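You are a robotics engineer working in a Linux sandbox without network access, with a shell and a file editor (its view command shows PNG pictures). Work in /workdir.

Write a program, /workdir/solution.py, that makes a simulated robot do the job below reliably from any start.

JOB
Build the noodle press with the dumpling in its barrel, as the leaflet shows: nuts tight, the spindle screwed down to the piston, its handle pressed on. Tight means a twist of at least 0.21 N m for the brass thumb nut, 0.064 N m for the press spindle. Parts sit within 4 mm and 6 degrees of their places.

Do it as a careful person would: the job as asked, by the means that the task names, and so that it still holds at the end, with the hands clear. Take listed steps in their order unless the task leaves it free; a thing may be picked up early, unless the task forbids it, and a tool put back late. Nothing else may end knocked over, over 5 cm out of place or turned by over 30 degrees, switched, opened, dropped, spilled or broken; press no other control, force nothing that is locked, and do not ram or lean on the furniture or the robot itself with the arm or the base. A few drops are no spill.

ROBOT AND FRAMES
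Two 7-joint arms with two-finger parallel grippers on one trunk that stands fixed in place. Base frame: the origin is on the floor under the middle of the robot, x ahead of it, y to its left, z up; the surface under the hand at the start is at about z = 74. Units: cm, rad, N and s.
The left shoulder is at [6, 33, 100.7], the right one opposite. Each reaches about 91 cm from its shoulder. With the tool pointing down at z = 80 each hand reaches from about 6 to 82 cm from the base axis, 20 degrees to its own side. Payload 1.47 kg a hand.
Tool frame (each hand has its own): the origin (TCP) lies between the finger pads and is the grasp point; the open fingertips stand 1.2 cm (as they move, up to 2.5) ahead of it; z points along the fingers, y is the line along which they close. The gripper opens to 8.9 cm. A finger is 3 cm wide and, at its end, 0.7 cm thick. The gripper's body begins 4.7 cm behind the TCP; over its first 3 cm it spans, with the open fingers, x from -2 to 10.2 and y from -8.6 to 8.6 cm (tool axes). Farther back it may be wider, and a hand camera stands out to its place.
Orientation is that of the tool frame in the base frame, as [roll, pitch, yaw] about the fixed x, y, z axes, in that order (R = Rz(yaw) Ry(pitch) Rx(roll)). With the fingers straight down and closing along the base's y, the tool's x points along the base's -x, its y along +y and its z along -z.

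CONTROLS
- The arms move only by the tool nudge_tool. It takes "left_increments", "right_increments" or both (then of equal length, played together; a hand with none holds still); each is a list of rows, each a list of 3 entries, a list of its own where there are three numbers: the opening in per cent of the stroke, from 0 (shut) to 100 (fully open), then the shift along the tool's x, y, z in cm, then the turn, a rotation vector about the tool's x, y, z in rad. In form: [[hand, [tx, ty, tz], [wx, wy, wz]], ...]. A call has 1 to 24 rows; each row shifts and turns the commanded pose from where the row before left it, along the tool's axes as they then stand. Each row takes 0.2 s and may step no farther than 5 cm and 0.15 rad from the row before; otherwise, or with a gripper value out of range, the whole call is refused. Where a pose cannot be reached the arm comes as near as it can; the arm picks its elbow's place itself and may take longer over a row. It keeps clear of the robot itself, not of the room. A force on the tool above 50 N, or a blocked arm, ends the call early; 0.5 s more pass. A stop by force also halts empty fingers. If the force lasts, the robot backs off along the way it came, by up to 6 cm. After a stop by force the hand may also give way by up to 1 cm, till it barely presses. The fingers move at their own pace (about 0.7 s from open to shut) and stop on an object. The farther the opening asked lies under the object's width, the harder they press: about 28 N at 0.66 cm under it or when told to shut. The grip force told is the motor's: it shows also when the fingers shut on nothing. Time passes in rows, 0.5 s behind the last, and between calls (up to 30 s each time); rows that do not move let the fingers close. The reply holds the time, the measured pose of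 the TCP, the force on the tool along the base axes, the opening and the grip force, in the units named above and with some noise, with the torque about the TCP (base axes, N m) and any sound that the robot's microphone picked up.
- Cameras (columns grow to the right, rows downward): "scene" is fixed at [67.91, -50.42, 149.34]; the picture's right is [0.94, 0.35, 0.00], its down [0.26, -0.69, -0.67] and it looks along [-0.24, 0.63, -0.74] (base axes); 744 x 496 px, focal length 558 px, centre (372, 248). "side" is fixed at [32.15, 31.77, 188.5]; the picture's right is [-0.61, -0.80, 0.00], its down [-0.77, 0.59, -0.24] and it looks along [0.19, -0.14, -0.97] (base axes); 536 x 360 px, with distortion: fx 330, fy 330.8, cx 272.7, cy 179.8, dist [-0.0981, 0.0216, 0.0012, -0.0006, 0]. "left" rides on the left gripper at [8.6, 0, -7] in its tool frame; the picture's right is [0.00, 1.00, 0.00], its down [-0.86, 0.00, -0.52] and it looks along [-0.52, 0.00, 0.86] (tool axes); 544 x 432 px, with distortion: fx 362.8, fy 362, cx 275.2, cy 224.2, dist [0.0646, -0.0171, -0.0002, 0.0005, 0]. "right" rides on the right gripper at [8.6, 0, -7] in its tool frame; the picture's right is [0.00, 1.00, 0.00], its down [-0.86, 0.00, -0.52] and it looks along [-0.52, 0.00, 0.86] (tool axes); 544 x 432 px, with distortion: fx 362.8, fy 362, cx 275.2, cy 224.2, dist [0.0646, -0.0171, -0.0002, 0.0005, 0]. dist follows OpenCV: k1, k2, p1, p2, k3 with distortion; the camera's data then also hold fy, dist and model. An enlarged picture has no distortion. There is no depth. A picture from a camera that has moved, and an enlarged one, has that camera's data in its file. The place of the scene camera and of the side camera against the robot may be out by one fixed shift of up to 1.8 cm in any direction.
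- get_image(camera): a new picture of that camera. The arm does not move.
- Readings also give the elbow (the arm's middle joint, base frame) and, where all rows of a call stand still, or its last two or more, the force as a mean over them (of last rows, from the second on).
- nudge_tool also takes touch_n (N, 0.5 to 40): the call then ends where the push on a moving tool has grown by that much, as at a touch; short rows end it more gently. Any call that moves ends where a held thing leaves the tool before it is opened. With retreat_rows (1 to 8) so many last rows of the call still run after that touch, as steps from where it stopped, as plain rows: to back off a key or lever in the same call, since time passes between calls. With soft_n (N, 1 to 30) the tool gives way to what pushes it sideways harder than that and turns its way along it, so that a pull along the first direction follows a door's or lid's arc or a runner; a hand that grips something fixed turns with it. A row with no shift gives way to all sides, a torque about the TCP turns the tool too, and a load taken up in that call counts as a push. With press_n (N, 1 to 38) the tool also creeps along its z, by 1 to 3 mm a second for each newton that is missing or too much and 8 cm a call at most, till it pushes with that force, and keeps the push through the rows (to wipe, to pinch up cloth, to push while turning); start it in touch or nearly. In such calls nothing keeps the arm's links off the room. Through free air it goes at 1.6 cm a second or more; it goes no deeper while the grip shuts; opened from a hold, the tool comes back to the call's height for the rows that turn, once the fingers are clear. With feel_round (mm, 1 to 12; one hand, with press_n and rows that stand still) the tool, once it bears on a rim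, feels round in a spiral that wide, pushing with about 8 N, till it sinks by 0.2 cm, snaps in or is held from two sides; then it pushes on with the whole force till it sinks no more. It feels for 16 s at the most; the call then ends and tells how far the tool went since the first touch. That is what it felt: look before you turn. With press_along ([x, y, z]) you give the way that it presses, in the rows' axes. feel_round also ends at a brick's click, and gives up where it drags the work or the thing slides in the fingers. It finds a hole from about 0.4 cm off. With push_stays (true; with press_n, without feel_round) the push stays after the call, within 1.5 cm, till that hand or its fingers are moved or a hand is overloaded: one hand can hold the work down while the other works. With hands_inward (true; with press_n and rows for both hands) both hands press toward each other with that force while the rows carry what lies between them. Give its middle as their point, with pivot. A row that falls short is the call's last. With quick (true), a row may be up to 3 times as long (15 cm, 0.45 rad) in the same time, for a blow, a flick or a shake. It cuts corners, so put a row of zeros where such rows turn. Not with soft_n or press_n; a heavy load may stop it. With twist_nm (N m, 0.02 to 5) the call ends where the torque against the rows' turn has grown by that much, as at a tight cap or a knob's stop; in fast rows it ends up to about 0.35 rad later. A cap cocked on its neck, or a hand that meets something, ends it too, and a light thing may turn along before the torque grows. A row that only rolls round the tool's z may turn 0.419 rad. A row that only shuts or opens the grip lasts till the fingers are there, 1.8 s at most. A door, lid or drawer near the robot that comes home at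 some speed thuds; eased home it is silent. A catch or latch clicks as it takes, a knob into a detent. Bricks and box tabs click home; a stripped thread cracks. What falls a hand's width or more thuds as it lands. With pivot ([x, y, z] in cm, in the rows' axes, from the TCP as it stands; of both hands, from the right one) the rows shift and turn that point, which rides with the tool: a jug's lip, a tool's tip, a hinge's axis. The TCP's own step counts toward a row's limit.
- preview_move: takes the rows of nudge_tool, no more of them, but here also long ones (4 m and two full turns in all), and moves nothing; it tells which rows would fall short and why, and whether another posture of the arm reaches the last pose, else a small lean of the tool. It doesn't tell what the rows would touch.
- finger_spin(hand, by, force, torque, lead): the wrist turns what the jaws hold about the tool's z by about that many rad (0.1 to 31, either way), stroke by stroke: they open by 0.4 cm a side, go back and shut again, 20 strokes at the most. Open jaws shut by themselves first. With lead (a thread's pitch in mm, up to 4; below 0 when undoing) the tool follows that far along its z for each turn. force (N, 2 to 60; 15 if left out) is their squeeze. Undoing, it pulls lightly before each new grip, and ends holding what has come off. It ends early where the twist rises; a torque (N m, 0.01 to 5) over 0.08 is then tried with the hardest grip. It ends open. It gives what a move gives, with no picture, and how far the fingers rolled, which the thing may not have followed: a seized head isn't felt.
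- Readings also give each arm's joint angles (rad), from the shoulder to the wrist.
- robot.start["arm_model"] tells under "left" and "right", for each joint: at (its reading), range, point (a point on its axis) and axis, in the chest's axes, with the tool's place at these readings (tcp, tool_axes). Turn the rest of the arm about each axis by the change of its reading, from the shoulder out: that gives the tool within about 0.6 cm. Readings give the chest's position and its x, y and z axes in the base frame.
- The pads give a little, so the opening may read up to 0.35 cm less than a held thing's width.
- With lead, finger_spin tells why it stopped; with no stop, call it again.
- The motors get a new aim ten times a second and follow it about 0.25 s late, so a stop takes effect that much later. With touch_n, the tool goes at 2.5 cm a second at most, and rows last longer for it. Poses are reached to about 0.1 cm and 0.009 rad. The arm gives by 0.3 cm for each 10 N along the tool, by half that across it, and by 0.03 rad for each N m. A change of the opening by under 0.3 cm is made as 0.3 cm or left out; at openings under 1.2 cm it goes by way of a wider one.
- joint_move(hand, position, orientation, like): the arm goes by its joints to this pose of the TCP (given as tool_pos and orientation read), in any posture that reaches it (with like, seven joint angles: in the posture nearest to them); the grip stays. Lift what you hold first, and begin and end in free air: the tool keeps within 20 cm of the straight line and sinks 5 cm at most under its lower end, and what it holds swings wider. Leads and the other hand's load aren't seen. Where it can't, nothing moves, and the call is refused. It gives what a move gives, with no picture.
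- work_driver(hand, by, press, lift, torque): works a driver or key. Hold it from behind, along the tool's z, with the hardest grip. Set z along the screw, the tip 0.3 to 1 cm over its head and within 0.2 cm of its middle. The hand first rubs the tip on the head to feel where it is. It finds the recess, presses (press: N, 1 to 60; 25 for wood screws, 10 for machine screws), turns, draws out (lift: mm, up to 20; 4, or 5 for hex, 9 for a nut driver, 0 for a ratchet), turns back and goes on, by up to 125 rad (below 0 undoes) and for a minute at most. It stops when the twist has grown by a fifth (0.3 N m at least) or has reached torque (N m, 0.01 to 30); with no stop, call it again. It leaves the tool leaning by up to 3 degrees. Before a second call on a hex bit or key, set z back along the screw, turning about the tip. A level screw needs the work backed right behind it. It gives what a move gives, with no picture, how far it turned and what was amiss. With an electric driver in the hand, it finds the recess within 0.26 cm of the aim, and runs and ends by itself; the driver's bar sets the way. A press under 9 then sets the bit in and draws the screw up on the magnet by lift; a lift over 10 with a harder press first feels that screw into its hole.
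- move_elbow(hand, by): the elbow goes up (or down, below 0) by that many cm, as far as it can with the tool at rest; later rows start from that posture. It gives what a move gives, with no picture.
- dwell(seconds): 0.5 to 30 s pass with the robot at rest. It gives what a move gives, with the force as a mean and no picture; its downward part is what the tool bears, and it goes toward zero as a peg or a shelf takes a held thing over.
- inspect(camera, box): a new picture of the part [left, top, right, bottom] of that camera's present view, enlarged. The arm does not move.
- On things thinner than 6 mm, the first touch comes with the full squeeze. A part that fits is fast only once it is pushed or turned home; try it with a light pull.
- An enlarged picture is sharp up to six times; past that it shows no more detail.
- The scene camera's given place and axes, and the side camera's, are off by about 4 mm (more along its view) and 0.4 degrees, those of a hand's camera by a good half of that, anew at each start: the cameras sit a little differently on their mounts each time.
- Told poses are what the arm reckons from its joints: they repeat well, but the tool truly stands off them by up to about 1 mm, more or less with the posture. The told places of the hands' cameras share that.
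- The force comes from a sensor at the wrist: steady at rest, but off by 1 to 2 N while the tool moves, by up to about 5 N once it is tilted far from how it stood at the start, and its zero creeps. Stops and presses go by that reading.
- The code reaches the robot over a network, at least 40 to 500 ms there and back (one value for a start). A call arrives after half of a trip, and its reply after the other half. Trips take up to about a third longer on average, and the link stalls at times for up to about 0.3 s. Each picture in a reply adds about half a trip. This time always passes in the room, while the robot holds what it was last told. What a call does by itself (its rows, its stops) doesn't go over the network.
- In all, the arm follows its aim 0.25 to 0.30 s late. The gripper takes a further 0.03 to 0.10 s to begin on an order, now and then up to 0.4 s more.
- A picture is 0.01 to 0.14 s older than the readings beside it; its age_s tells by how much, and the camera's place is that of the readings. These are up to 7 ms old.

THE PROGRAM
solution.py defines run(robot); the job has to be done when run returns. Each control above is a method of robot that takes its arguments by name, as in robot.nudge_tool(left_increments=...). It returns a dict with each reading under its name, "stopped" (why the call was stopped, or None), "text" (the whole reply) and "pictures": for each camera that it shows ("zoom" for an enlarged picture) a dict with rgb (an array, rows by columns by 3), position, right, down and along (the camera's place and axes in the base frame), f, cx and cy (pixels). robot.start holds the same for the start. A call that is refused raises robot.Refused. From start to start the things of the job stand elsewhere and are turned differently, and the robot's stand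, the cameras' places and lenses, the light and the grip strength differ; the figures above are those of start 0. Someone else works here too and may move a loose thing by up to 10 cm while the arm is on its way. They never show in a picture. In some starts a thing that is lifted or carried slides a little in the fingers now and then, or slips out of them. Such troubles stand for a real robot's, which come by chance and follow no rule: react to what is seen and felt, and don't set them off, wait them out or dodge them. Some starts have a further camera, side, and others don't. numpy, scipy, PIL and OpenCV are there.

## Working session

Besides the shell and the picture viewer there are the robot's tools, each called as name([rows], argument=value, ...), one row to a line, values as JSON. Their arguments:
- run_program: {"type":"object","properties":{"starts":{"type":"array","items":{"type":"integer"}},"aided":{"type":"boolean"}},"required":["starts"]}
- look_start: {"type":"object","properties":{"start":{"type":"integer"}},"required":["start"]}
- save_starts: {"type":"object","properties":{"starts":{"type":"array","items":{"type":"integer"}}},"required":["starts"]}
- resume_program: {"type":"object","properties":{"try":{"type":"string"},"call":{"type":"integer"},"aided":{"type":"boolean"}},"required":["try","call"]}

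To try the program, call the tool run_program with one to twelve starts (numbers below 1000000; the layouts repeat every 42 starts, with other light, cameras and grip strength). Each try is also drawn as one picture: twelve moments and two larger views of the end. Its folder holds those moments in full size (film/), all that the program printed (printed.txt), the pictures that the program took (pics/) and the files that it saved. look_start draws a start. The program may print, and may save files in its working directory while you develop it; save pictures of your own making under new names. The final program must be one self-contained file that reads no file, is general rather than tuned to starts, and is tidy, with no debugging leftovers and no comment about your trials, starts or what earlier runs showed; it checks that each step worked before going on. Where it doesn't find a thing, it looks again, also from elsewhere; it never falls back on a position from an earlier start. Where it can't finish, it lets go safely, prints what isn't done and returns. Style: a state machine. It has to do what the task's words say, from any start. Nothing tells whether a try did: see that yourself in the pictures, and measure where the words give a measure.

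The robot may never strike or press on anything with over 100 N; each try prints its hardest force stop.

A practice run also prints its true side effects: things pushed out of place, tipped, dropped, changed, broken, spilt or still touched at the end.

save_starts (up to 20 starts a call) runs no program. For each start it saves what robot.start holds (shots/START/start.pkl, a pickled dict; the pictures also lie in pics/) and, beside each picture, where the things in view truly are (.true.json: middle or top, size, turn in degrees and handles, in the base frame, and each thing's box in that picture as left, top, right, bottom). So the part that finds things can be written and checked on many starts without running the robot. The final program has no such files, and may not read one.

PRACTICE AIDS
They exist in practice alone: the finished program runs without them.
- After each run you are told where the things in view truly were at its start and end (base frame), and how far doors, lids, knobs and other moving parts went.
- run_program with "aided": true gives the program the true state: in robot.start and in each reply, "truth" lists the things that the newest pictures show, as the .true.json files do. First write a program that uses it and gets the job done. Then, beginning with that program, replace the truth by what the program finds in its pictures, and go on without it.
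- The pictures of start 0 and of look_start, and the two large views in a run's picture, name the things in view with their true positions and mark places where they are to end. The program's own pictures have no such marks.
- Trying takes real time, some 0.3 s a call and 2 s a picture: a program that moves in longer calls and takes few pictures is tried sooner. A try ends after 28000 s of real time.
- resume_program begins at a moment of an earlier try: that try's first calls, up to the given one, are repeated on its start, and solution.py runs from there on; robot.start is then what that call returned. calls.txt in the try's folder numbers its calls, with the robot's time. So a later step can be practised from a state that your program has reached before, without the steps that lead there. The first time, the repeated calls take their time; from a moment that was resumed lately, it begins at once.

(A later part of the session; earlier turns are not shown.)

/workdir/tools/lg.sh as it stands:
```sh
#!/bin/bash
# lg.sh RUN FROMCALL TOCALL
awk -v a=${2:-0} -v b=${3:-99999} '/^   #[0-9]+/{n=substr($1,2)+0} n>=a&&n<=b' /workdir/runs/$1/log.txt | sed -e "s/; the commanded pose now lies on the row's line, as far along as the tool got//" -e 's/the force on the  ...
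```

run_program(starts=[108,109,110,111,112,113,114,115,116,117,118,119])

```text
start 108: the program ran to its end; ended at 1466 s after 638 calls; force stops 0; side effects: none; picture: runs/053_start108/film.png
truly, at the start (base frame, cm): cast iron press foot middle [60.4, 20.5, 75.6], turned -90.0 degrees; catch dish middle [50.5, 40.8, 75.2], turned -89.0 degrees; three-cornered plate middle [51.4, 61.3, 74.8], turned -89.0 degrees; three-armed yoke middle [66.8, 61.6, 75.4], turned -89.0 degrees; press leg middle [72.2, 1.5, 84.4], turned -90.0 degrees; brass sleeve middle [62.7, 1.5, 79.1], turned -90.0 degrees; press leg middle [72.2, -6.0, 84.4], turned -90.0 degrees; brass sleeve middle [62.7, -6.0, 79.1], turned -90.0 degrees; press leg middle [72.2, -13.5, 84.4], turned -90.0 degrees; brass sleeve middle [62.7, -13.5, 79.1], turned -90.0 degrees; holed die cup middle [61.5, 40.0, 75.6], turned -89.0 degrees; press barrel middle [62.7, -23.0, 77.5], turned -90.0 degrees; rice dumpling middle [48.7, -23.0, 76.1], turned -90.0 degrees; press piston middle [54.2, -13.5, 77.0], turned -90.0 degrees; brass thumb nut middle [47.2, 1.5, 75.1], turned -90.0 degrees; brass thumb nut middle [47.2, -6.0, 75.1], turned -90.0 degrees
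truly, at the end (base frame, cm): cast iron press foot middle [60.4, 20.4, 75.6], turned -90.0 degrees; catch dish middle [60.4, 20.5, 76.2], turned -74.0 degrees; three-cornered plate middle [62.2, 20.4, 83.6], turned -90.0 degrees; three-armed yoke middle [62.2, 20.5, 94.5], turned -90.0 degrees; press leg middle [67.6, 20.4, 85.4], turned -92.0 degrees; brass sleeve middle [67.6, 20.5, 88.7], turned -31.0 degrees; press leg middle [56.8, 26.7, 85.4], turned 28.0 degrees; brass sleeve middle [56.8, 26.7, 88.7], turned -44.0 degrees; press leg middle [56.7, 14.2, 85.4], turned -32.0 degrees; brass sleeve middle [56.8, 14.2, 88.7], turned -29.0 degrees; holed die cup middle [60.3, 20.4, 84.4], turned 152.0 degrees; press barrel middle [60.4, 20.4, 86.7], turned 165.0 degrees; rice dumpling middle [60.4, 20.4, 85.3], turned -80.0 degrees; press piston middle [60.5, 20.4, 89.6], turned -45.0 degrees; brass thumb nut middle [67.6, 20.4, 95.0], turned -110.0 degrees; brass thumb nut middle [56.8, 26.7, 95.0], turned -173.0 degrees
  long seat cup (call 150)
  long seat barrel (call 194)
The noodle press is built.
clock 1465.6 calls 638 left to do 0

start 109: the program ran to its end; ended at 1576 s after 764 calls; force stops 0; side effects: none; picture: runs/053_start109/film.png
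truly, at the start (base frame, cm): cast iron press foot middle [66.2, 10.0, 75.6], turned -90.0 degrees; catch dish middle [56.3, 32.2, 75.2], turned -88.0 degrees; three-cornered plate middle [56.9, 52.7, 74.8], turned -88.0 degrees; three-armed yoke middle [72.4, 53.3, 75.4], turned -88.0 degrees; press leg middle [77.2, -8.5, 84.4], turned -90.0 degrees; brass sleeve middle [67.7, -8.5, 79.1], turned -90.0 degrees; press leg middle [77.2, -16.0, 84.4], turned -90.0 degrees; brass sleeve middle [67.7, -16.0, 79.1], turned -90.0 degrees; press leg middle [77.2, -23.5, 84.4], turned -90.0 degrees; brass sleeve middle [67.7, -23.5, 79.1], turned -90.0 degrees; holed die cup middle [67.3, 31.6, 75.6], turned -88.0 degrees; press barrel middle [67.7, -33.0, 77.5], turned -90.0 degrees; rice dumpling middle [53.7, -33.0, 76.1], turned -90.0 degrees; press piston middle [59.2, -23.5, 77.0], turned -90.0 degrees; brass thumb nut middle [52.2, -8.5, 75.1], turned -90.0 degrees; brass thumb nut middle [52.2, -16.0, 75.1], turned -90.0 degrees
truly, at the end (base frame, cm): cast iron press foot middle [66.2, 10.0, 75.6], turned -90.0 degrees; catch dish middle [66.2, 9.9, 76.2], turned -89.0 degrees; three-cornered plate middle [65.4, 8.4, 83.6], turned 150.0 degrees; three-armed yoke middle [68.0, 10.0, 94.5], turned -90.0 degrees; press leg middle [73.4, 10.0, 85.4], turned -2.0 degrees; brass sleeve middle [73.4, 10.0, 88.7], turned -76.0 degrees; press leg middle [62.6, 16.2, 85.4], turned -62.0 degrees; brass sleeve middle [62.7, 16.2, 88.7], turned 15.0 degrees; press leg middle [62.6, 3.8, 85.4], turned -32.0 degrees; brass sleeve middle [62.6, 3.8, 88.7], turned -118.0 degrees; holed die cup middle [66.2, 9.9, 84.4], turned -88.0 degrees; press barrel middle [66.3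, 9.9, 86.7], turned -60.0 degrees; rice dumpling middle [66.0, 10.0, 85.3], turned 46.0 degrees; press piston middle [66.3, 9.9, 89.6], turned 15.0 degrees; brass thumb nut middle [73.4, 10.0, 95.0], turned -142.0 degrees; brass thumb nut middle [62.6, 16.2, 95.0], turned -172.0 degrees
The noodle press is built.
clock 1576.3 calls 764 left to do 0

start 110: the program ran to its end; ended at 1398 s after 640 calls; force stops 0; side effects: none; picture: runs/053_start110/film.png
truly, at the start (base frame, cm): cast iron press foot middle [51.2, 25.0, 75.6], turned -90.0 degrees; catch dish middle [40.0, 46.4, 75.2], turned -91.0 degrees; three-cornered plate middle [41.5, 66.9, 74.8], turned -91.0 degrees; three-armed yoke middle [57.0, 66.7, 75.4], turned -91.0 degrees; press leg middle [62.2, 6.5, 84.4], turned -90.0 degrees; brass sleeve middle [52.7, 6.5, 79.1], turned -90.0 degrees; press leg middle [62.2, -1.0, 84.4], turned -90.0 degrees; brass sleeve middle [52.7, -1.0, 79.1], turned -90.0 degrees; press leg middle [62.2, -8.5, 84.4], turned -90.0 degrees; brass sleeve middle [52.7, -8.5, 79.1], turned -90.0 degrees; holed die cup middle [51.0, 45.3, 75.6], turned -91.0 degrees; press barrel middle [52.7, -18.0, 77.5], turned -90.0 degrees; rice dumpling middle [38.7, -18.0, 76.1], turned -90.0 degrees; press piston middle [44.2, -8.5, 77.0], turned -90.0 degrees; brass thumb nut middle [37.2, 6.5, 75.1], turned -90.0 degrees; brass thumb nut middle [37.2, -1.0, 75.1], turned -90.0 degrees
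truly, at the end (base frame, cm): cast iron press foot middle [51.2, 25.0, 75.6], turned -90.0 degrees; catch dish middle [51.2, 25.1, 76.2], turned -74.0 degrees; three-cornered plate middle [53.1, 24.9, 83.6], turned -90.0 degrees; three-armed yoke middle [53.0, 25.0, 94.5], turned -90.0 degrees; press leg middle [58.4, 25.0, 85.4], turned -2.0 degrees; brass sleeve middle [58.4, 25.0, 88.7], turned -60.0 degrees; press leg middle [47.6, 31.2, 85.4], turned -62.0 degrees; brass sleeve middle [47.7, 31.2, 88.7], turned -43.0 degrees; press leg middle [47.6, 18.8, 85.4], turned -122.0 degrees; brass sleeve middle [47.6, 18.8, 88.7], turned -60.0 degrees; holed die cup middle [51.3, 24.9, 84.4], turned 153.0 degrees; press barrel middle [51.4, 25.0, 86.7], turned -106.0 degrees; rice dumpling middle [51.5, 24.9, 85.3], turned -82.0 degrees; press piston middle [51.5, 24.9, 89.6], turned -45.0 degrees; brass thumb nut middle [58.4, 25.0, 95.0], turned -128.0 degrees; brass thumb nut middle [47.6, 31.2, 95.0], turned -114.0 degrees
  (call 116, GRASP)
plate: it is not in the fingers
  long seat spindle (call 565)
The noodle press is built.
clock 1398.1 calls 640 left to do 0

start 111: the program ran to its end; ended at 1430 s after 640 calls; force stops 0; side effects: none; picture: runs/053_start111/film.png
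truly, at the start (base frame, cm): cast iron press foot middle [61.2, 15.0, 75.6], turned -90.0 degrees; catch dish middle [50.5, 35.6, 75.2], turned -88.0 degrees; three-cornered plate middle [51.3, 56.2, 74.8], turned -88.0 degrees; three-armed yoke middle [66.8, 56.6, 75.4], turned -88.0 degrees; press leg middle [72.2, -3.5, 84.4], turned -90.0 degrees; brass sleeve middle [62.7, -3.5, 79.1], turned -90.0 degrees; press leg middle [72.2, -11.0, 84.4], turned -90.0 degrees; brass sleeve middle [62.7, -11.0, 79.1], turned -90.0 degrees; press leg middle [72.2, -18.5, 84.4], turned -90.0 degrees; brass sleeve middle [62.7, -18.5, 79.1], turned -90.0 degrees; holed die cup middle [61.5, 34.9, 75.6], turned -88.0 degrees; press barrel middle [62.7, -28.0, 77.5], turned -90.0 degrees; rice dumpling middle [48.7, -28.0, 76.1], turned -90.0 degrees; press piston middle [54.2, -18.5, 77.0], turned -90.0 degrees; brass thumb nut middle [47.2, -3.5, 75.1], turned -90.0 degrees; brass thumb nut middle [47.2, -11.0, 75.1], turned -90.0 degrees
truly, at the end (base frame, cm): cast iron press foot middle [61.2, 15.0, 75.6], turned -90.0 degrees; catch dish middle [61.2, 14.9, 76.2], turned -74.0 degrees; three-cornered plate middle [63.0, 15.1, 83.6], turned -90.0 degrees; three-armed yoke middle [63.0, 15.0, 94.5], turned -90.0 degrees; press leg middle [68.4, 15.0, 85.4], turned -92.0 degrees; brass sleeve middle [68.4, 14.9, 88.7], turned -30.0 degrees; press leg middle [57.6, 21.2, 85.4], turned 28.0 degrees; brass sleeve middle [57.6, 21.2, 88.7], turned -89.0 degrees; press leg middle [57.6, 8.8, 85.4], turned -32.0 degrees; brass sleeve middle [57.6, 8.7, 88.7], turned 0.0 degrees; holed die cup middle [61.3, 15.0, 84.4], turned 151.0 degrees; press barrel middle [61.3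, 15.0, 86.7], turned 14.0 degrees; rice dumpling middle [61.2, 15.1, 85.3], turned -106.0 degrees; press piston middle [61.4, 14.9, 89.6], turned -90.0 degrees; brass thumb nut middle [68.4, 15.0, 95.0], turned -112.0 degrees; brass thumb nut middle [57.6, 21.2, 95.0], turned -128.0 degrees
  (call 204, REACH)
piston: it is not where it was
The noodle press is built.
clock 1430.0 calls 640 left to do 0

start 112: the program ran to its end; ended at 1252 s after 643 calls; force stops 0; side effects: none; picture: runs/053_start112/film.png
truly, at the start (base frame, cm): cast iron press foot middle [46.2, 15.0, 75.6], turned -90.0 degrees; catch dish middle [36.0, 34.5, 75.2], turned -90.0 degrees; three-cornered plate middle [37.2, 55.0, 74.8], turned -90.0 degrees; three-armed yoke middle [52.7, 55.1, 75.4], turned -90.0 degrees; press leg middle [57.2, -3.5, 84.4], turned -90.0 degrees; brass sleeve middle [47.7, -3.5, 79.1], turned -90.0 degrees; press leg middle [57.2, -11.0, 84.4], turned -90.0 degrees; brass sleeve middle [47.7, -11.0, 79.1], turned -90.0 degrees; press leg middle [57.2, -18.5, 84.4], turned -90.0 degrees; brass sleeve middle [47.7, -18.5, 79.1], turned -90.0 degrees; holed die cup middle [47.0, 33.6, 75.6], turned -90.0 degrees; press barrel middle [47.7, -28.0, 77.5], turned -90.0 degrees; rice dumpling middle [33.7, -28.0, 76.1], turned -90.0 degrees; press piston middle [39.2, -18.5, 77.0], turned -90.0 degrees; brass thumb nut middle [32.2, -3.5, 75.1], turned -90.0 degrees; brass thumb nut middle [32.2, -11.0, 75.1], turned -90.0 degrees
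truly, at the end (base frame, cm): cast iron press foot middle [46.2, 15.0, 75.6], turned -90.0 degrees; catch dish middle [46.2, 15.0, 76.2], turned -91.0 degrees; three-cornered plate middle [48.0, 15.0, 83.6], turned -90.0 degrees; three-armed yoke middle [48.0, 15.0, 94.5], turned -90.0 degrees; press leg middle [53.4, 15.0, 85.4], turned -92.0 degrees; brass sleeve middle [53.4, 15.0, 88.7], turned -58.0 degrees; press leg middle [42.6, 21.3, 85.4], turned -62.0 degrees; brass sleeve middle [42.7, 21.2, 88.7], turned -59.0 degrees; press leg middle [42.6, 8.8, 85.4], turned -32.0 degrees; brass sleeve middle [42.6, 8.8, 88.7], turned -61.0 degrees; holed die cup middle [46.3, 15.0, 84.4], turned 151.0 degrees; press barrel middle [46.3, 15.0, 86.7], turned -60.0 degrees; rice dumpling middle [46.3, 15.1, 85.3], turned -83.0 degrees; press piston middle [46.4, 15.0, 89.6], turned -46.0 degrees; brass thumb nut middle [53.4, 15.0, 95.0], turned -112.0 degrees; brass thumb nut middle [42.6, 21.3, 95.0], turned 179.0 degrees
  long seat leg (call 103)
The noodle press is built.
clock 1252.3 calls 643 left to do 0

start 113: the program ran to its end; ended at 1426 s after 668 calls; force stops 0; side effects: none; picture: runs/053_start113/film.png
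truly, at the start (base frame, cm): cast iron press foot middle [56.2, 10.0, 75.6], turned -90.0 degrees; catch dish middle [45.4, 30.2, 75.2], turned -90.0 degrees; three-cornered plate middle [46.6, 50.7, 74.8], turned -90.0 degrees; three-armed yoke middle [62.1, 50.8, 75.4], turned -90.0 degrees; press leg middle [67.2, -8.5, 84.4], turned -90.0 degrees; brass sleeve middle [57.7, -8.5, 79.1], turned -90.0 degrees; press leg middle [67.2, -16.0, 84.4], turned -90.0 degrees; brass sleeve middle [57.7, -16.0, 79.1], turned -90.0 degrees; press leg middle [67.2, -23.5, 84.4], turned -90.0 degrees; brass sleeve middle [57.7, -23.5, 79.1], turned -90.0 degrees; holed die cup middle [56.4, 29.3, 75.6], turned -90.0 degrees; press barrel middle [57.7, -33.0, 77.5], turned -90.0 degrees; rice dumpling middle [43.7, -33.0, 76.1], turned -90.0 degrees; press piston middle [49.2, -23.5, 77.0], turned -90.0 degrees; brass thumb nut middle [42.2, -8.5, 75.1], turned -90.0 degrees; brass thumb nut middle [42.2, -16.0, 75.1], turned -90.0 degrees
truly, at the end (base frame, cm): cast iron press foot middle [56.2, 10.0, 75.6], turned -90.0 degrees; catch dish middle [56.2, 10.1, 76.2], turned -91.0 degrees; three-cornered plate middle [58.0, 10.0, 83.6], turned -90.0 degrees; three-armed yoke middle [58.0, 10.1, 94.5], turned -90.0 degrees; press leg middle [63.4, 10.0, 85.4], turned -2.0 degrees; brass sleeve middle [63.3, 10.1, 88.7], turned -59.0 degrees; press leg middle [52.6, 16.3, 85.4], turned 28.0 degrees; brass sleeve middle [52.5, 16.3, 88.7], turned -29.0 degrees; press leg middle [52.6, 3.8, 85.4], turned -32.0 degrees; brass sleeve middle [52.6, 3.8, 88.7], turned -61.0 degrees; holed die cup middle [56.3, 10.0, 84.4], turned -93.0 degrees; press barrel middle [56.3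, 10.0, 86.7], turned -61.0 degrees; rice dumpling middle [56.3, 10.0, 85.3], turned 69.0 degrees; press piston middle [56.3, 10.0, 89.6], turned -120.0 degrees; brass thumb nut middle [63.4, 10.0, 95.0], turned -110.0 degrees; brass thumb nut middle [52.6, 16.3, 95.0], turned -171.0 degrees
  (call 138, GRASP)
cup: the left hand fell short: stopped in row 5 (left hand): the held thing left the tool; the commanded pose is now the measured one
  (call 403, GRASP)
nut: the left hand fell short: stopped in row 5 (left hand): the held thing left the tool; the commanded pose is now the measured one
  long seat handle (call 663)
The noodle press is built.
clock 1426.3 calls 668 left to do 0

start 114: the program ran to its end; ended at 1354 s after 634 calls; force stops 0; side effects: none; picture: runs/053_start114/film.png
truly, at the start (base frame, cm): cast iron press foot middle [47.4, 25.4, 75.6], turned -91.0 degrees; catch dish middle [36.0, 46.3, 75.2], turned -86.0 degrees; three-cornered plate middle [36.0, 66.8, 74.8], turned -86.0 degrees; three-armed yoke middle [51.5, 67.8, 75.4], turned -86.0 degrees; press leg middle [57.2, 6.5, 84.4], turned -90.0 degrees; brass sleeve middle [47.7, 6.5, 79.1], turned -90.0 degrees; press leg middle [57.2, -1.0, 84.4], turned -90.0 degrees; brass sleeve middle [47.7, -1.0, 79.1], turned -90.0 degrees; press leg middle [57.2, -8.5, 84.4], turned -90.0 degrees; brass sleeve middle [47.7, -8.5, 79.1], turned -90.0 degrees; holed die cup middle [47.1, 46.0, 75.6], turned -86.0 degrees; press barrel middle [47.7, -18.0, 77.5], turned -90.0 degrees; rice dumpling middle [33.7, -18.0, 76.1], turned -90.0 degrees; press piston middle [39.2, -8.5, 77.0], turned -90.0 degrees; brass thumb nut middle [32.2, 6.5, 75.1], turned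 -90.0 degrees; brass thumb nut middle [32.2, -1.0, 75.1], turned -90.0 degrees
truly, at the end (base frame, cm): cast iron press foot middle [47.4, 25.4, 75.6], turned -91.0 degrees; catch dish middle [47.4, 25.5, 76.2], turned -72.0 degrees; three-cornered plate middle [49.3, 25.3, 83.6], turned -91.0 degrees; three-armed yoke middle [49.3, 25.3, 94.5], turned -91.0 degrees; press leg middle [54.6, 25.3, 85.4], turned -3.0 degrees; brass sleeve middle [54.7, 25.3, 88.7], turned -60.0 degrees; press leg middle [43.9, 31.7, 85.4], turned -62.0 degrees; brass sleeve middle [44.0, 31.7, 88.7], turned -45.0 degrees; press leg middle [43.8, 19.2, 85.4], turned -33.0 degrees; brass sleeve middle [43.8, 19.2, 88.7], turned -60.0 degrees; holed die cup middle [47.5, 25.4, 84.4], turned 176.0 degrees; press barrel middle [47.6, 25.4, 86.7], turned -107.0 degrees; rice dumpling middle [47.6, 25.4, 85.3], turned -81.0 degrees; press piston middle [47.6, 25.4, 89.6], turned -46.0 degrees; brass thumb nut middle [54.6, 25.3, 95.0], turned -113.0 degrees; brass thumb nut middle [43.9, 31.7, 95.0], turned -114.0 degrees
  (call 136, REACH)
cup: it is not where it was
  long seat cup (call 169)
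  long seat piston (call 234)
The noodle press is built.
clock 1354.3 calls 634 left to do 0

start 115: the program ran to its end; ended at 1361 s after 635 calls; force stops 0; side effects: none; picture: runs/053_start115/film.png
truly, at the start (base frame, cm): cast iron press foot middle [51.1, 10.0, 75.6], turned -87.0 degrees; catch dish middle [41.0, 30.4, 75.2], turned -87.0 degrees; three-cornered plate middle [41.4, 51.0, 74.8], turned -87.0 degrees; three-armed yoke middle [56.8, 51.7, 75.4], turned -87.0 degrees; press leg middle [62.2, -8.5, 84.4], turned -90.0 degrees; brass sleeve middle [52.7, -8.5, 79.1], turned -90.0 degrees; press leg middle [62.2, -16.0, 84.4], turned -90.0 degrees; brass sleeve middle [52.7, -16.0, 79.1], turned -90.0 degrees; press leg middle [62.2, -23.5, 84.4], turned -90.0 degrees; brass sleeve middle [52.7, -23.5, 79.1], turned -90.0 degrees; holed die cup middle [52.0, 29.9, 75.6], turned -87.0 degrees; press barrel middle [52.7, -33.0, 77.5], turned -90.0 degrees; rice dumpling middle [38.7, -33.0, 76.1], turned -90.0 degrees; press piston middle [44.2, -23.5, 77.0], turned -90.0 degrees; brass thumb nut middle [37.2, -8.5, 75.1], turned -90.0 degrees; brass thumb nut middle [37.2, -16.0, 75.1], turned -90.0 degrees
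truly, at the end (base frame, cm): cast iron press foot middle [51.1, 10.0, 75.6], turned -87.0 degrees; catch dish middle [51.1, 9.9, 76.2], turned -98.0 degrees; three-cornered plate middle [52.9, 10.0, 83.6], turned -87.0 degrees; three-armed yoke middle [52.9, 10.0, 94.5], turned -87.0 degrees; press leg middle [58.3, 10.3, 85.4], turned -89.0 degrees; brass sleeve middle [58.3, 10.3, 88.7], turned -72.0 degrees; press leg middle [47.2, 16.0, 85.4], turned -59.0 degrees; brass sleeve middle [47.2, 16.0, 88.7], turned -72.0 degrees; press leg middle [47.8, 3.6, 85.4], turned -29.0 degrees; brass sleeve middle [47.8, 3.6, 88.7], turned -59.0 degrees; holed die cup middle [51.2, 9.9, 84.4], turned -85.0 degrees; press barrel middle [51.3, 9.9, 86.7], turned 3.0 degrees; rice dumpling middle [51.3, 10.0, 85.3], turned -28.0 degrees; press piston middle [51.4, 9.9, 89.6], turned -42.0 degrees; brass thumb nut middle [58.3, 10.3, 95.0], turned -110.0 degrees; brass thumb nut middle [47.2, 16.0, 95.0], turned -173.0 degrees
  long seat spindle (call 553)
  long seat handle (call 619)
The noodle press is built.
clock 1360.5 calls 635 left to do 0

start 116: the program ran to its end; ended at 1324 s after 633 calls; force stops 0; side effects: none; picture: runs/053_start116/film.png
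truly, at the start (base frame, cm): cast iron press foot middle [51.2, 30.0, 75.6], turned -90.0 degrees; catch dish middle [39.8, 49.5, 75.2], turned -90.0 degrees; three-cornered plate middle [41.1, 70.0, 74.8], turned -90.0 degrees; three-armed yoke middle [56.6, 70.1, 75.4], turned -90.0 degrees; press leg middle [62.2, 11.5, 84.4], turned -90.0 degrees; brass sleeve middle [52.7, 11.5, 79.1], turned -90.0 degrees; press leg middle [62.2, 4.0, 84.4], turned -90.0 degrees; brass sleeve middle [52.7, 4.0, 79.1], turned -90.0 degrees; press leg middle [62.2, -3.5, 84.4], turned -90.0 degrees; brass sleeve middle [52.7, -3.5, 79.1], turned -90.0 degrees; holed die cup middle [50.8, 48.6, 75.6], turned -90.0 degrees; press barrel middle [52.7, -13.0, 77.5], turned -90.0 degrees; rice dumpling middle [38.7, -13.0, 76.1], turned -90.0 degrees; press piston middle [44.2, -3.5, 77.0], turned -90.0 degrees; brass thumb nut middle [37.2, 11.5, 75.1], turned -90.0 degrees; brass thumb nut middle [37.2, 4.0, 75.1], turned -90.0 degrees
truly, at the end (base frame, cm): cast iron press foot middle [51.2, 30.0, 75.6], turned -90.0 degrees; catch dish middle [51.3, 30.1, 76.2], turned -75.0 degrees; three-cornered plate middle [53.0, 30.0, 83.6], turned -90.0 degrees; three-armed yoke middle [53.0, 30.1, 94.5], turned -90.0 degrees; press leg middle [58.4, 30.0, 85.4], turned -1.0 degrees; brass sleeve middle [58.4, 30.1, 88.7], turned -44.0 degrees; press leg middle [47.7, 36.3, 85.4], turned -62.0 degrees; brass sleeve middle [47.7, 36.3, 88.7], turned -36.0 degrees; press leg middle [47.6, 23.8, 85.4], turned -30.0 degrees; brass sleeve middle [47.7, 23.8, 88.7], turned -54.0 degrees; holed die cup middle [51.2, 30.1, 84.4], turned 151.0 degrees; press barrel middle [51.2, 30.1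, 86.7], turned -105.0 degrees; rice dumpling middle [51.3, 30.3, 85.3], turned -85.0 degrees; press piston middle [51.2, 30.0, 89.6], turned -45.0 degrees; brass thumb nut middle [58.4, 30.0, 95.0], turned -112.0 degrees; brass thumb nut middle [47.7, 36.3, 95.0], turned -112.0 degrees
  long seat piston (call 210)
  (call 548, SEAT)
spindle: it does not go in
The noodle press is built.
clock 1324.0 calls 633 left to do 0

start 117: the program ran to its end; ended at 655 s after 301 calls; force stops 0; side effects: none; picture: runs/053_start117/film.png
truly, at the start (base frame, cm): cast iron press foot middle [46.2, 10.0, 75.6], turned -90.0 degrees; catch dish middle [35.6, 29.9, 75.2], turned -88.0 degrees; three-cornered plate middle [36.2, 50.5, 74.8], turned -88.0 degrees; three-armed yoke middle [51.7, 50.9, 75.4], turned -88.0 degrees; press leg middle [57.2, -8.5, 84.4], turned -90.0 degrees; brass sleeve middle [47.7, -8.5, 79.1], turned -90.0 degrees; press leg middle [57.2, -16.0, 84.4], turned -90.0 degrees; brass sleeve middle [47.7, -16.0, 79.1], turned -90.0 degrees; press leg middle [57.2, -23.5, 84.4], turned -90.0 degrees; brass sleeve middle [47.7, -23.5, 79.1], turned -90.0 degrees; holed die cup middle [46.6, 29.3, 75.6], turned -88.0 degrees; press barrel middle [47.7, -33.0, 77.5], turned -90.0 degrees; rice dumpling middle [33.7, -33.0, 76.1], turned -90.0 degrees; press piston middle [39.2, -23.5, 77.0], turned -90.0 degrees; brass thumb nut middle [32.2, -8.5, 75.1], turned -90.0 degrees; brass thumb nut middle [32.2, -16.0, 75.1], turned -90.0 degrees
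truly, at the end (base frame, cm): cast iron press foot middle [46.2, 10.0, 75.6], turned -90.0 degrees; catch dish middle [46.2, 10.0, 76.2], turned -88.0 degrees; three-cornered plate middle [36.2, 50.5, 74.8], turned -88.0 degrees; three-armed yoke middle [51.7, 50.9, 75.4], turned -88.0 degrees; press leg middle [53.4, 10.0, 85.4], turned -91.0 degrees; brass sleeve middle [47.7, -8.5, 79.1], turned -90.0 degrees; press leg middle [53.2, -5.0, 75.5], turned 176.0 degrees; brass sleeve middle [47.7, -16.0, 79.1], turned -90.0 degrees; press leg middle [57.2, -23.5, 84.4], turned -90.0 degrees; brass sleeve middle [47.7, -23.5, 79.1], turned -90.0 degrees; holed die cup middle [46.6, 29.3, 75.6], turned -88.0 degrees; press barrel middle [47.7, -33.0, 77.5], turned -90.0 degrees; rice dumpling middle [33.7, -33.0, 76.1], turned -90.0 degrees; press piston middle [39.2, -23.5, 77.0], turned -90.0 degrees; brass thumb nut middle [32.2, -8.5, 75.1], turned -90.0 degrees; brass thumb nut middle [32.2, -16.0, 75.1], turned -90.0 degrees
  (call 99, SEAT)
leg: it does not go in
  (call 127, SEAT)
leg: it does not go in
  (call 155, SEAT)
leg: it does not go in
  (call 183, SEAT)
leg: it does not go in
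  (call 211, SEAT)
leg: it does not go in
  (call 239, SEAT)
leg: it does not go in
  (call 267, SEAT)
leg: it does not go in
  (call 295, SEAT)
leg: it does not go in
Not done: leg, leg, plate, cup, barrel, dumpling, piston, sleeve, sleeve, sleeve, yoke, nut, nut, nut, spindle, handle
clock 654.7 calls 301 left to do 16

start 118: the program ran to its end; ended at 2003 s after 797 calls; force stops 0; side effects: none; picture: runs/053_start118/film.png
truly, at the start (base frame, cm): cast iron press foot middle [66.2, 10.0, 75.6], turned -90.0 degrees; catch dish middle [54.7, 32.1, 75.2], turned -89.0 degrees; three-cornered plate middle [55.6, 52.7, 74.8], turned -89.0 degrees; three-armed yoke middle [71.1, 53.0, 75.4], turned -89.0 degrees; press leg middle [77.2, -8.5, 84.4], turned -90.0 degrees; brass sleeve middle [67.7, -8.5, 79.1], turned -90.0 degrees; press leg middle [77.2, -16.0, 84.4], turned -90.0 degrees; brass sleeve middle [67.7, -16.0, 79.1], turned -90.0 degrees; press leg middle [77.2, -23.5, 84.4], turned -90.0 degrees; brass sleeve middle [67.7, -23.5, 79.1], turned -90.0 degrees; holed die cup middle [65.8, 31.4, 75.6], turned -89.0 degrees; press barrel middle [67.7, -33.0, 77.5], turned -90.0 degrees; rice dumpling middle [53.7, -33.0, 76.1], turned -90.0 degrees; press piston middle [59.2, -23.5, 77.0], turned -90.0 degrees; brass thumb nut middle [52.2, -8.5, 75.1], turned -90.0 degrees; brass thumb nut middle [52.2, -16.0, 75.1], turned -90.0 degrees
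truly, at the end (base frame, cm): cast iron press foot middle [66.1, 10.1, 75.6], turned -90.0 degrees; catch dish middle [66.2, 10.1, 76.2], turned -88.0 degrees; three-cornered plate middle [65.3, 8.5, 83.6], turned 150.0 degrees; three-armed yoke middle [67.9, 10.1, 94.5], turned -90.0 degrees; press leg middle [73.4, 10.1, 85.4], turned -2.0 degrees; brass sleeve middle [73.3, 10.1, 88.7], turned -76.0 degrees; press leg middle [62.6, 16.3, 85.4], turned -62.0 degrees; brass sleeve middle [62.6, 16.3, 88.7], turned 19.0 degrees; press leg middle [62.5, 3.9, 85.4], turned -32.0 degrees; brass sleeve middle [62.6, 3.9, 88.7], turned -118.0 degrees; holed die cup middle [66.2, 9.9, 84.4], turned 151.0 degrees; press barrel middle [66.2, 9.9, 86.7], turned -56.0 degrees; rice dumpling middle [66.4, 9.7, 85.3], turned 52.0 degrees; press piston middle [66.2, 9.9, 89.6], turned 15.0 degrees; brass thumb nut middle [73.4, 10.1, 95.0], turned -135.0 degrees; brass thumb nut middle [62.6, 16.3, 95.0], turned -165.0 degrees
  long seat cup (call 149)
  long seat nut (call 586)
The noodle press is built.
clock 2002.6 calls 797 left to do 0

start 119: the program ran to its end; ended at 1334 s after 650 calls; force stops 0; side effects: none; picture: runs/053_start119/film.png
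truly, at the start (base frame, cm): cast iron press foot middle [45.8, 24.5, 75.6], turned -89.0 degrees; catch dish middle [34.1, 45.9, 75.2], turned -92.0 degrees; three-cornered plate middle [36.0, 66.4, 74.8], turned -92.0 degrees; three-armed yoke middle [51.5, 65.9, 75.4], turned -92.0 degrees; press leg middle [57.2, 6.5, 84.4], turned -90.0 degrees; brass sleeve middle [47.7, 6.5, 79.1], turned -90.0 degrees; press leg middle [57.2, -1.0, 84.4], turned -90.0 degrees; brass sleeve middle [47.7, -1.0, 79.1], turned -90.0 degrees; press leg middle [57.2, -8.5, 84.4], turned -90.0 degrees; brass sleeve middle [47.7, -8.5, 79.1], turned -90.0 degrees; holed die cup middle [45.1, 44.6, 75.6], turned -92.0 degrees; press barrel middle [47.7, -18.0, 77.5], turned -90.0 degrees; rice dumpling middle [33.7, -18.0, 76.1], turned -90.0 degrees; press piston middle [39.2, -8.5, 77.0], turned -90.0 degrees; brass thumb nut middle [32.2, 6.5, 75.1], turned -90.0 degrees; brass thumb nut middle [32.2, -1.0, 75.1], turned -90.0 degrees
truly, at the end (base frame, cm): cast iron press foot middle [45.8, 24.5, 75.6], turned -89.0 degrees; catch dish middle [45.8, 24.5, 76.2], turned 164.0 degrees; three-cornered plate middle [47.6, 24.6, 83.6], turned -89.0 degrees; three-armed yoke middle [47.7, 24.5, 94.5], turned -89.0 degrees; press leg middle [53.0, 24.6, 85.4], turned -1.0 degrees; brass sleeve middle [53.1, 24.6, 88.7], turned -56.0 degrees; press leg middle [42.1, 30.7, 85.4], turned -61.0 degrees; brass sleeve middle [42.2, 30.7, 88.7], turned -42.0 degrees; press leg middle [42.3, 18.2, 85.4], turned -31.0 degrees; brass sleeve middle [42.3, 18.2, 88.7], turned -73.0 degrees; holed die cup middle [45.7, 24.5, 84.4], turned 150.0 degrees; press barrel middle [45.8, 24.5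, 86.7], turned -104.0 degrees; rice dumpling middle [45.5, 24.4, 85.3], turned -75.0 degrees; press piston middle [45.9, 24.5, 89.6], turned -44.0 degrees; brass thumb nut middle [53.0, 24.6, 95.0], turned -110.0 degrees; brass thumb nut middle [42.1, 30.7, 95.0], turned -113.0 degrees
  (call 32, REACH)
dish: it is not where it was
  long seat leg (call 132)
  long seat cup (call 179)
  long seat barrel (call 204)
  long seat spindle (call 586)
The noodle press is built.
clock 1333.6 calls 650 left to do 0
```

```bash
cd /workdir && bash tools/lg.sh 053_start117 58 132 | cut -c1-200
```

```text
 #58 [134.0] R nudge 24 {touch_n: 7} p[53.32 9.94 94.83] f[0.1 0.5 -1.3] t[-0.08 0.01 0.] w0.81 g28.3 q[0.36 1.25 -0.2] 
 #59 [134.8] R nudge 1 {touch_n: 7} p[53.34 9.94 94.43] f[0. 0.3 -1.5] t[-0.06 0. 0.] w0.81 g27.7 q[0.36 1.25 -0.2] 
 track leg d[-0. 0.03 0.] r[0.09 -0.23 0.] -> [53.51 9.99 78.16] yaw 0.5 like 0.69
 track foot+ d[-0.05 0.01 -0.] r[0. 0. -0.1] -> [46.07 9.95 74.] yaw 0.1 like 0.80
SEAT leg call 60 t 135 
 #61 [136.5] R nudge 2 {touch_n: 7} p[53.17 9.92 94.02] f[0.3 0.4 -1.8] t[-0.07 0.05 -0.01] w0.81 g27.4 q[0.36 1.26 -0.2] 
 #62 [140.3] R nudge 16 {touch_n: 5} p[53.27 9.96 92.37] f[0.7 0.2 -2.] t[-0.04 -0.08 0.] w0.81 g28.1 q[0.35 1.29 -0.19] 
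 #63 [143.3] R nudge 14 {touch_n: 4} p[53.23 9.95 91.77] f[0.9 0.2 0.1] t[-0.02 -0.11 -0.01] w0.81 g27.6 q[0.35 1.3 -0.19] stopped in row 12 : TOUCH
 #64 [145.1] R nudge 6 p[53.24 9.96 91.76] f[0.9 0. 3.1] t[-0.02 -0.04 0.02] w0.81 g28.4 q[0.36 1.3 -0.23] 
 gap -0.02
RELEASE leg call 64 t 145 
 #65 [148.2] R nudge 6 p[53.2 9.93 100.22] f[0.4 0.3 -0.7] t[-0.05 0.07 0.01] w5.48 g0.0 q[0.36 1.07 -0.25] 
CHECK leg call 65 t 148 
 #67 [150.4] R nudge 7 p[53.28 10.14 109.95] f[-0.1 0.7 -1.3] t[-0.05 -0.02 -0.01] w5.48 g0.1 q[0.49 1.13 -0.65] 
 track foot+ d[0.01 -0.01 -0.] r[0. 0. -0.09] -> [46.08 9.94 74.] yaw -0.0 like 0.76
 track leg d[0.01 -0.04 -0.08] r[-0.09 0.02 -0.] -> [53.29 9.9 75.42] yaw -0.0 like 0.66
CHOOSE leg call 68 t 150 
REACH leg call 68 t 150 right lean 0 facing 60->330 
 #69 [152.6] R nudge 1 p[53.28 10.14 109.93] f[-0.2 0.7 -1.1] t[-0.05 -0.03 -0.02] w5.48 g0.1 q[0.48 1.13 -0.65] 
 #70 [155.2] R nudge 9 p[57.2 -16. 102.31] f[0.1 0.3 0.] t[-0.05 0.01 0.] w5.48 g0.1 q[0.3 1.62 -0.69] 
 track leg d[0.04 0.01 0.] r[0. 0. 0.] -> [57.13 -15.98 74.5] yaw 0.0 like 0.49
 #72 [156.7] R nudge 3 p[57.09 -15.97 99.31] f[0. 0.3 0.] t[-0.05 0. 0.] w5.48 g0.1 q[0.29 1.69 -0.67] 
 track leg d[0. 0.02 0.] r[0. 0. 0.] -> [57.13 -15.96 74.5] yaw 0.0 like 0.41
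GRASP leg call 73 t 157 
 #74 [161.4] R nudge 19 {touch_n: 7} p[57.22 -15.89 90.81] f[0. 0.1 -0.2] t[-0.02 0. -0.01] w5.48 g0.0 q[0.28 1.85 -0.66] 
 #75 [162.6] R nudge 1 p[57.21 -15.88 90.81] f[-0.2 0.3 -0.3] t[-0.03 0.04 -0.01] w0.81 g27.3 q[0.28 1.85 -0.66] 
 #76 [164.3] R nudge 5 p[57.2 -15.92 94.38] f[0. 0.4 -1.9] t[-0.06 0.01 -0.01] w0.81 g28.3 q[0.29 1.8 -0.67] 
ALIGN leg call 76 t 164 
 #77 [167.4] R nudge 12 p[39.5 13.32 98.87] f[-0.1 0.3 -1.7] t[-0.03 0. 0.] w0.81 g27.8 q[0.56 1.55 -0.5] 
 track leg d[0. -0.04 0.01] r[0.25 0. -0.] -> [39.48 13.24 82.57] yaw 29.8 like 0.62
 track foot+ d[0.09 -0.03 -0.] r[0. 0. 0.2] -> [46.17 9.91 74.] yaw 0.2 like 0.79
 #79 [173.4] R nudge 24 {touch_n: 7} p[42.5 16.26 94.82] f[0.1 0.2 -1.6] t[-0.02 0.02 0.] w0.81 g28.1 q[0.52 1.4 -0.48] 
 #80 [174.3] R nudge 1 {touch_n: 7} p[42.51 16.25 94.47] f[0.1 0.2 -1.7] t[-0.03 0.02 0.] w0.81 g27.8 q[0.52 1.41 -0.48] 
 track leg d[0.01 0.02 0.] r[0.26 -0.05 -0.] -> [42.55 16.05 78.17] yaw 30.2 like 0.64
 track foot+ d[-0. -0.01 -0.] r[0. 0. 0.04] -> [46.16 9.9 74.] yaw 0.2 like 0.78
SEAT leg call 81 t 174 
 #82 [175.9] R nudge 2 {touch_n: 7} p[42.54 16.27 94.05] f[0. 0.3 -1.7] t[-0.05 0. -0.01] w0.81 g27.8 q[0.52 1.41 -0.48] 
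 #83 [179.0] R nudge 16 {touch_n: 5} p[42.52 16.36 93.31] f[-0.3 0.2 -0.1] t[0.01 -0.06 0.] w0.81 g28.0 q[0.52 1.43 -0.48] stopped in row 12 : TOUCH
 #84 [180.4] R nudge 2 {touch_n: 7} p[42.43 16.25 93.98] f[-0.1 0.4 -2.] t[-0.07 -0.02 -0.02] w0.81 g27.7 q[0.52 1.43 -0.49] 
 #85 [183.4] R nudge 15 {touch_n: 5} p[42.47 16.3 93.32] f[0.3 0.2 0.1] t[-0.02 -0.04 0.02] w0.81 g28.1 q[0.52 1.44 -0.49] stopped in row 12 : TOUCH
 #86 [184.7] R nudge 2 {touch_n: 7} p[42.47 16.12 93.97] f[-0.1 0.2 -1.7] t[-0.04 0. -0.02] w0.81 g28.3 q[0.52 1.43 -0.48] 
 #87 [187.7] R nudge 15 {touch_n: 5} p[42.54 16.14 93.32] f[-0.3 0.7 -0.1] t[0. 0.01 0.] w0.81 g27.9 q[0.51 1.44 -0.47] stopped in row 12 : TOUCH
 #88 [189.1] R nudge 2 {touch_n: 7} p[42.3 16.22 94.] f[0. 0.5 -1.9] t[-0.07 -0.01 0.] w0.81 g27.8 q[0.52 1.43 -0.48] 
 #89 [191.6] R nudge 15 {touch_n: 5} p[42.37 16.27 93.53] f[0. 0.6 0.] t[-0.04 -0.01 0.] w0.81 g28.1 q[0.52 1.44 -0.48] stopped in row 9 : TOUCH
 #90 [192.9] R nudge 2 {touch_n: 7} p[42.59 16.18 94.01] f[0. 0.1 -1.6] t[-0.02 0.01 -0.01] w0.81 g27.9 q[0.52 1.42 -0.49] 
 #91 [196.1] R nudge 16 {touch_n: 5} p[42.54 16.16 93.31] f[-0.2 0. 0.4] t[-0.03 0.04 -0.01] w0.81 g27.5 q[0.51 1.44 -0.49] stopped in row 13 : TOUCH
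 #92 [197.4] R nudge 2 {touch_n: 7} p[42.5 16.15 94.05] f[-0.2 0.1 -1.8] t[-0.02 -0.02 -0.01] w0.81 g28.1 q[0.51 1.43 -0.48] 
 #93 [200.4] R nudge 16 {touch_n: 5} p[42.53 16.18 93.32] f[0. 0.5 0.3] t[-0.07 -0.04 0.] w0.81 g28.2 q[0.51 1.44 -0.48] stopped in row 12 : TOUCH
 #94 [201.8] R nudge 2 {touch_n: 7} p[42.53 16.33 94.05] f[-0.2 0.4 -2.] t[-0.02 -0.03 -0.01] w0.81 g27.6 q[0.51 1.43 -0.48] 
 #95 [204.3] R nudge 16 {touch_n: 5} p[42.53 16.36 93.53] f[0.1 0.2 0.1] t[-0.05 0.03 -0.01] w0.81 g27.7 q[0.51 1.44 -0.48] stopped in row 9 : TOUCH
 #96 [205.6] R nudge 2 {touch_n: 7} p[42.48 16.22 94.02] f[0.3 0.3 -1.5] t[-0.05 0.05 -0.01] w0.81 g27.8 q[0.52 1.42 -0.55] 
 #97 [208.7] R nudge 16 {touch_n: 5} p[42.51 16.22 93.29] f[0.5 0.6 0.2] t[-0.03 0.01 -0.01] w0.81 g27.4 q[0.52 1.44 -0.55] stopped in row 12 : TOUCH
 #98 [210.1] R nudge 2 {touch_n: 7} p[42.48 16.24 93.97] f[0.1 0. -1.4] t[0. 0.02 -0.01] w0.81 g28.3 q[0.5 1.42 -0.42] 
 #99 [213.0] R nudge 15 {touch_n: 5} p[42.52 16.27 93.33] f[0.1 0. -0.1] t[0.05 -0.07 0.] w0.81 g28.1 q[0.5 1.43 -0.42] stopped in row 11 : TOUCH
TROUBLE it does not go in
RECOVER leg call 99 t 213 
 #100 [214.6] R nudge 5 p[42.48 16.2 96.96] f[0. 0. -1.9] t[0.01 0. -0.02] w0.75 g27.8 q[0.5 1.36 -0.43] 
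GAUGE leg call 100 t 215 
 #101 [216.1] R nudge 3 p[39.94 14.57 96.79] f[0. 0.4 -1.9] t[-0.05 0. -0.01] w0.75 g27.9 q[0.53 1.52 -0.48] 
 #102 [221.5] R nudge 24 {touch_n: 5} p[39.98 14.59 93.89] f[-0.2 0. -1.6] t[0. -0.03 0.] w0.75 g27.6 q[0.52 1.58 -0.47] 
 #103 [226.7] R nudge 24 {touch_n: 5} p[40.02 14.68 91.75] f[0.1 0.3 -0.1] t[-0.03 -0.04 -0.01] w0.75 g28.4 q[0.52 1.61 -0.46] stopped in row 23 : TOUCH
 #104 [227.9] R nudge 2 p[39.96 14.6 96.98] f[-0.1 0. -1.7] t[0. 0. -0.02] w0.75 g28.0 q[0.53 1.51 -0.48] 
ALIGN leg call 104 t 228 
 #105 [229.2] R nudge 3 p[39.49 13.1 99.02] f[-0.1 0.3 -1.8] t[-0.05 -0.02 -0.01] w0.75 g27.9 q[0.54 1.55 -0.51] 
 track leg d[0.01 -0.2 0.01] r[-0.12 -0.06 -0.] -> [39.53 12.9 82.68] yaw 30.3 like 0.63
 track foot+ d[-0.05 0.04 -0.] r[0. 0. -0.05] -> [46.12 9.93 74.] yaw 0.2 like 0.80
 #107 [235.3] R nudge 24 {touch_n: 7} p[42.58 16.36 95.25] f[0.2 0.2 -1.8] t[-0.04 0.05 -0.01] w0.75 g28.2 q[0.5 1.38 -0.48] 
 #108 [236.3] R nudge 2 {touch_n: 7} p[42.54 16.4 94.45] f[0.1 0.2 -1.9] t[-0.04 0.03 0.] w0.75 g28.0 q[0.5 1.4 -0.48] 
 track leg d[0.01 0.02 0.] r[0.2 0. 0.] -> [42.59 16.21 78.11] yaw 30.3 like 0.62
 track foot+ d[0.06 -0.02 -0.] r[0. 0. 0.13] -> [46.18 9.91 74.] yaw 0.3 like 0.78
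SEAT leg call 109 t 236 
 #110 [238.1] R nudge 2 {touch_n: 7} p[42.51 16.26 94.06] f[0. 0.1 -1.6] t[-0.03 0.01 0.] w0.75 g27.8 q[0.5 1.42 -0.48] 
 #111 [241.4] R nudge 16 {touch_n: 5} p[42.48 16.36 93.31] f[0.1 0.1 0.1] t[0.03 -0.02 0.] w0.75 g28.1 q[0.5 1.43 -0.48] stopped in row 14 : TOUCH
 #112 [242.8] R nudge 2 {touch_n: 7} p[42.44 16.43 94.05] f[0.2 0.2 -1.5] t[-0.02 0.05 -0.01] w0.75 g27.8 q[0.5 1.41 -0.48] 
 #113 [246.2] R nudge 16 {touch_n: 5} p[42.48 16.44 93.32] f[0.4 0.5 0.3] t[-0.03 -0.01 0.] w0.75 g27.8 q[0.5 1.43 -0.48] stopped in row 13 : TOUCH
 #114 [247.6] R nudge 2 {touch_n: 7} p[42.56 16.1 94.02] f[-0.3 -0.1 -1.9] t[0.02 -0.04 -0.02] w0.75 g27.6 q[0.5 1.41 -0.49] 
 #115 [250.2] R nudge 15 {touch_n: 5} p[42.61 16.21 93.55] f[0.1 0.6 -0.3] t[-0.08 -0.03 0.] w0.75 g28.3 q[0.5 1.42 -0.48] stopped in row 10 : TOUCH
 #116 [251.6] R nudge 2 {touch_n: 7} p[42.34 16.2 94.05] f[0.1 -0.1 -1.9] t[0.01 0.02 -0.01] w0.75 g27.5 q[0.5 1.42 -0.48] 
 #117 [254.3] R nudge 16 {touch_n: 5} p[42.4 16.28 93.51] f[0. 0.5 -0.2] t[-0.04 -0.04 -0.01] w0.75 g27.7 q[0.5 1.42 -0.48] stopped in row 11 : TOUCH
 #118 [255.6] R nudge 2 {touch_n: 7} p[42.61 16.23 94.07] f[0.1 0. -2.1] t[0. 0.03 -0.01] w0.75 g27.7 q[0.5 1.41 -0.48] 
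 #119 [258.3] R nudge 16 {touch_n: 5} p[42.62 16.32 93.53] f[-0.2 0.4 -0.1] t[0. -0.04 -0.01] w0.75 g27.9 q[0.5 1.42 -0.48] stopped in row 10 : TOUCH
 #120 [259.6] R nudge 2 {touch_n: 7} p[42.42 16.13 94.03] f[0.1 0. -2.1] t[0. 0.02 -0.02] w0.75 g28.1 q[0.5 1.43 -0.48] 
 #121 [262.1] R nudge 15 {touch_n: 5} p[42.44 16.19 93.54] f[0.2 0.3 -0.2] t[-0.02 0.03 0.] w0.75 g28.2 q[0.5 1.44 -0.48] stopped in row 10 : TOUCH
 #122 [263.5] R nudge 2 {touch_n: 7} p[42.6 16.37 94.03] f[0. 0. -2.1] t[0.02 0.01 0.] w0.75 g27.9 q[0.5 1.4 -0.48] 
 #123 [266.1] R nudge 15 {touch_n: 5} p[42.61 16.42 93.53] f[0. 0.3 -0.3] t[0.02 -0.02 -0.01] w0.75 g28.2 q[0.49 1.41 -0.48] stopped in row 10 : TOUCH
 #124 [267.4] R nudge 2 {touch_n: 7} p[42.54 16.27 94.09] f[0.2 0.5 -2.1] t[-0.08 0.03 -0.01] w0.75 g28.1 q[0.51 1.42 -0.55] 
 #125 [270.1] R nudge 16 {touch_n: 5} p[42.48 16.33 93.52] f[-0.1 0.3 -0.1] t[0. 0. 0.01] w0.75 g27.7 q[0.51 1.43 -0.55] stopped in row 10 : TOUCH
 #126 [271.4] R nudge 2 {touch_n: 7} p[42.53 16.29 94.05] f[0. 0.3 -1.8] t[-0.04 0.01 -0.01] w0.75 g27.8 q[0.48 1.42 -0.42] 
 #127 [274.3] R nudge 16 {touch_n: 5} p[42.54 16.32 93.53] f[-0.1 0.4 -0.2] t[0.04 -0.01 -0.01] w0.75 g27.8 q[0.48 1.43 -0.42] stopped in row 11 : TOUCH
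TROUBLE it does not go in
RECOVER leg call 127 t 274 
 #128 [275.9] R nudge 5 p[42.49 16.28 97.05] f[0.3 0. -2.1] t[0. 0.05 -0.01] w0.75 g28.1 q[0.49 1.35 -0.43] 
GAUGE leg call 128 t 276 
 #129 [277.1] R nudge 3 p[40.03 14.63 96.85] f[-0.1 -0.1 -1.7] t[0. -0.02 -0.01] w0.75 g28.3 q[0.52 1.51 -0.48] 
 #130 [282.6] R nudge 24 {touch_n: 5} p[39.99 14.62 93.86] f[-0.3 0.1 -1.8] t[-0.02 -0.04 0.01] w0.75 g27.9 q[0.51 1.57 -0.47] 
 #131 [287.7] R nudge 24 {touch_n: 5} p[40.04 14.67 91.76] f[0. 0.3 -0.4] t[0.04 0.03 0.] w0.75 g28.1 q[0.5 1.6 -0.47] stopped in row 22 : TOUCH
 #132 [288.7] R nudge 2 p[39.92 14.59 96.84] f[-0.1 0. -2.3] t[-0.01 0.02 -0.01] w0.75 g27.7 q[0.52 1.51 -0.48] 
ALIGN leg call 132 t 289 
```

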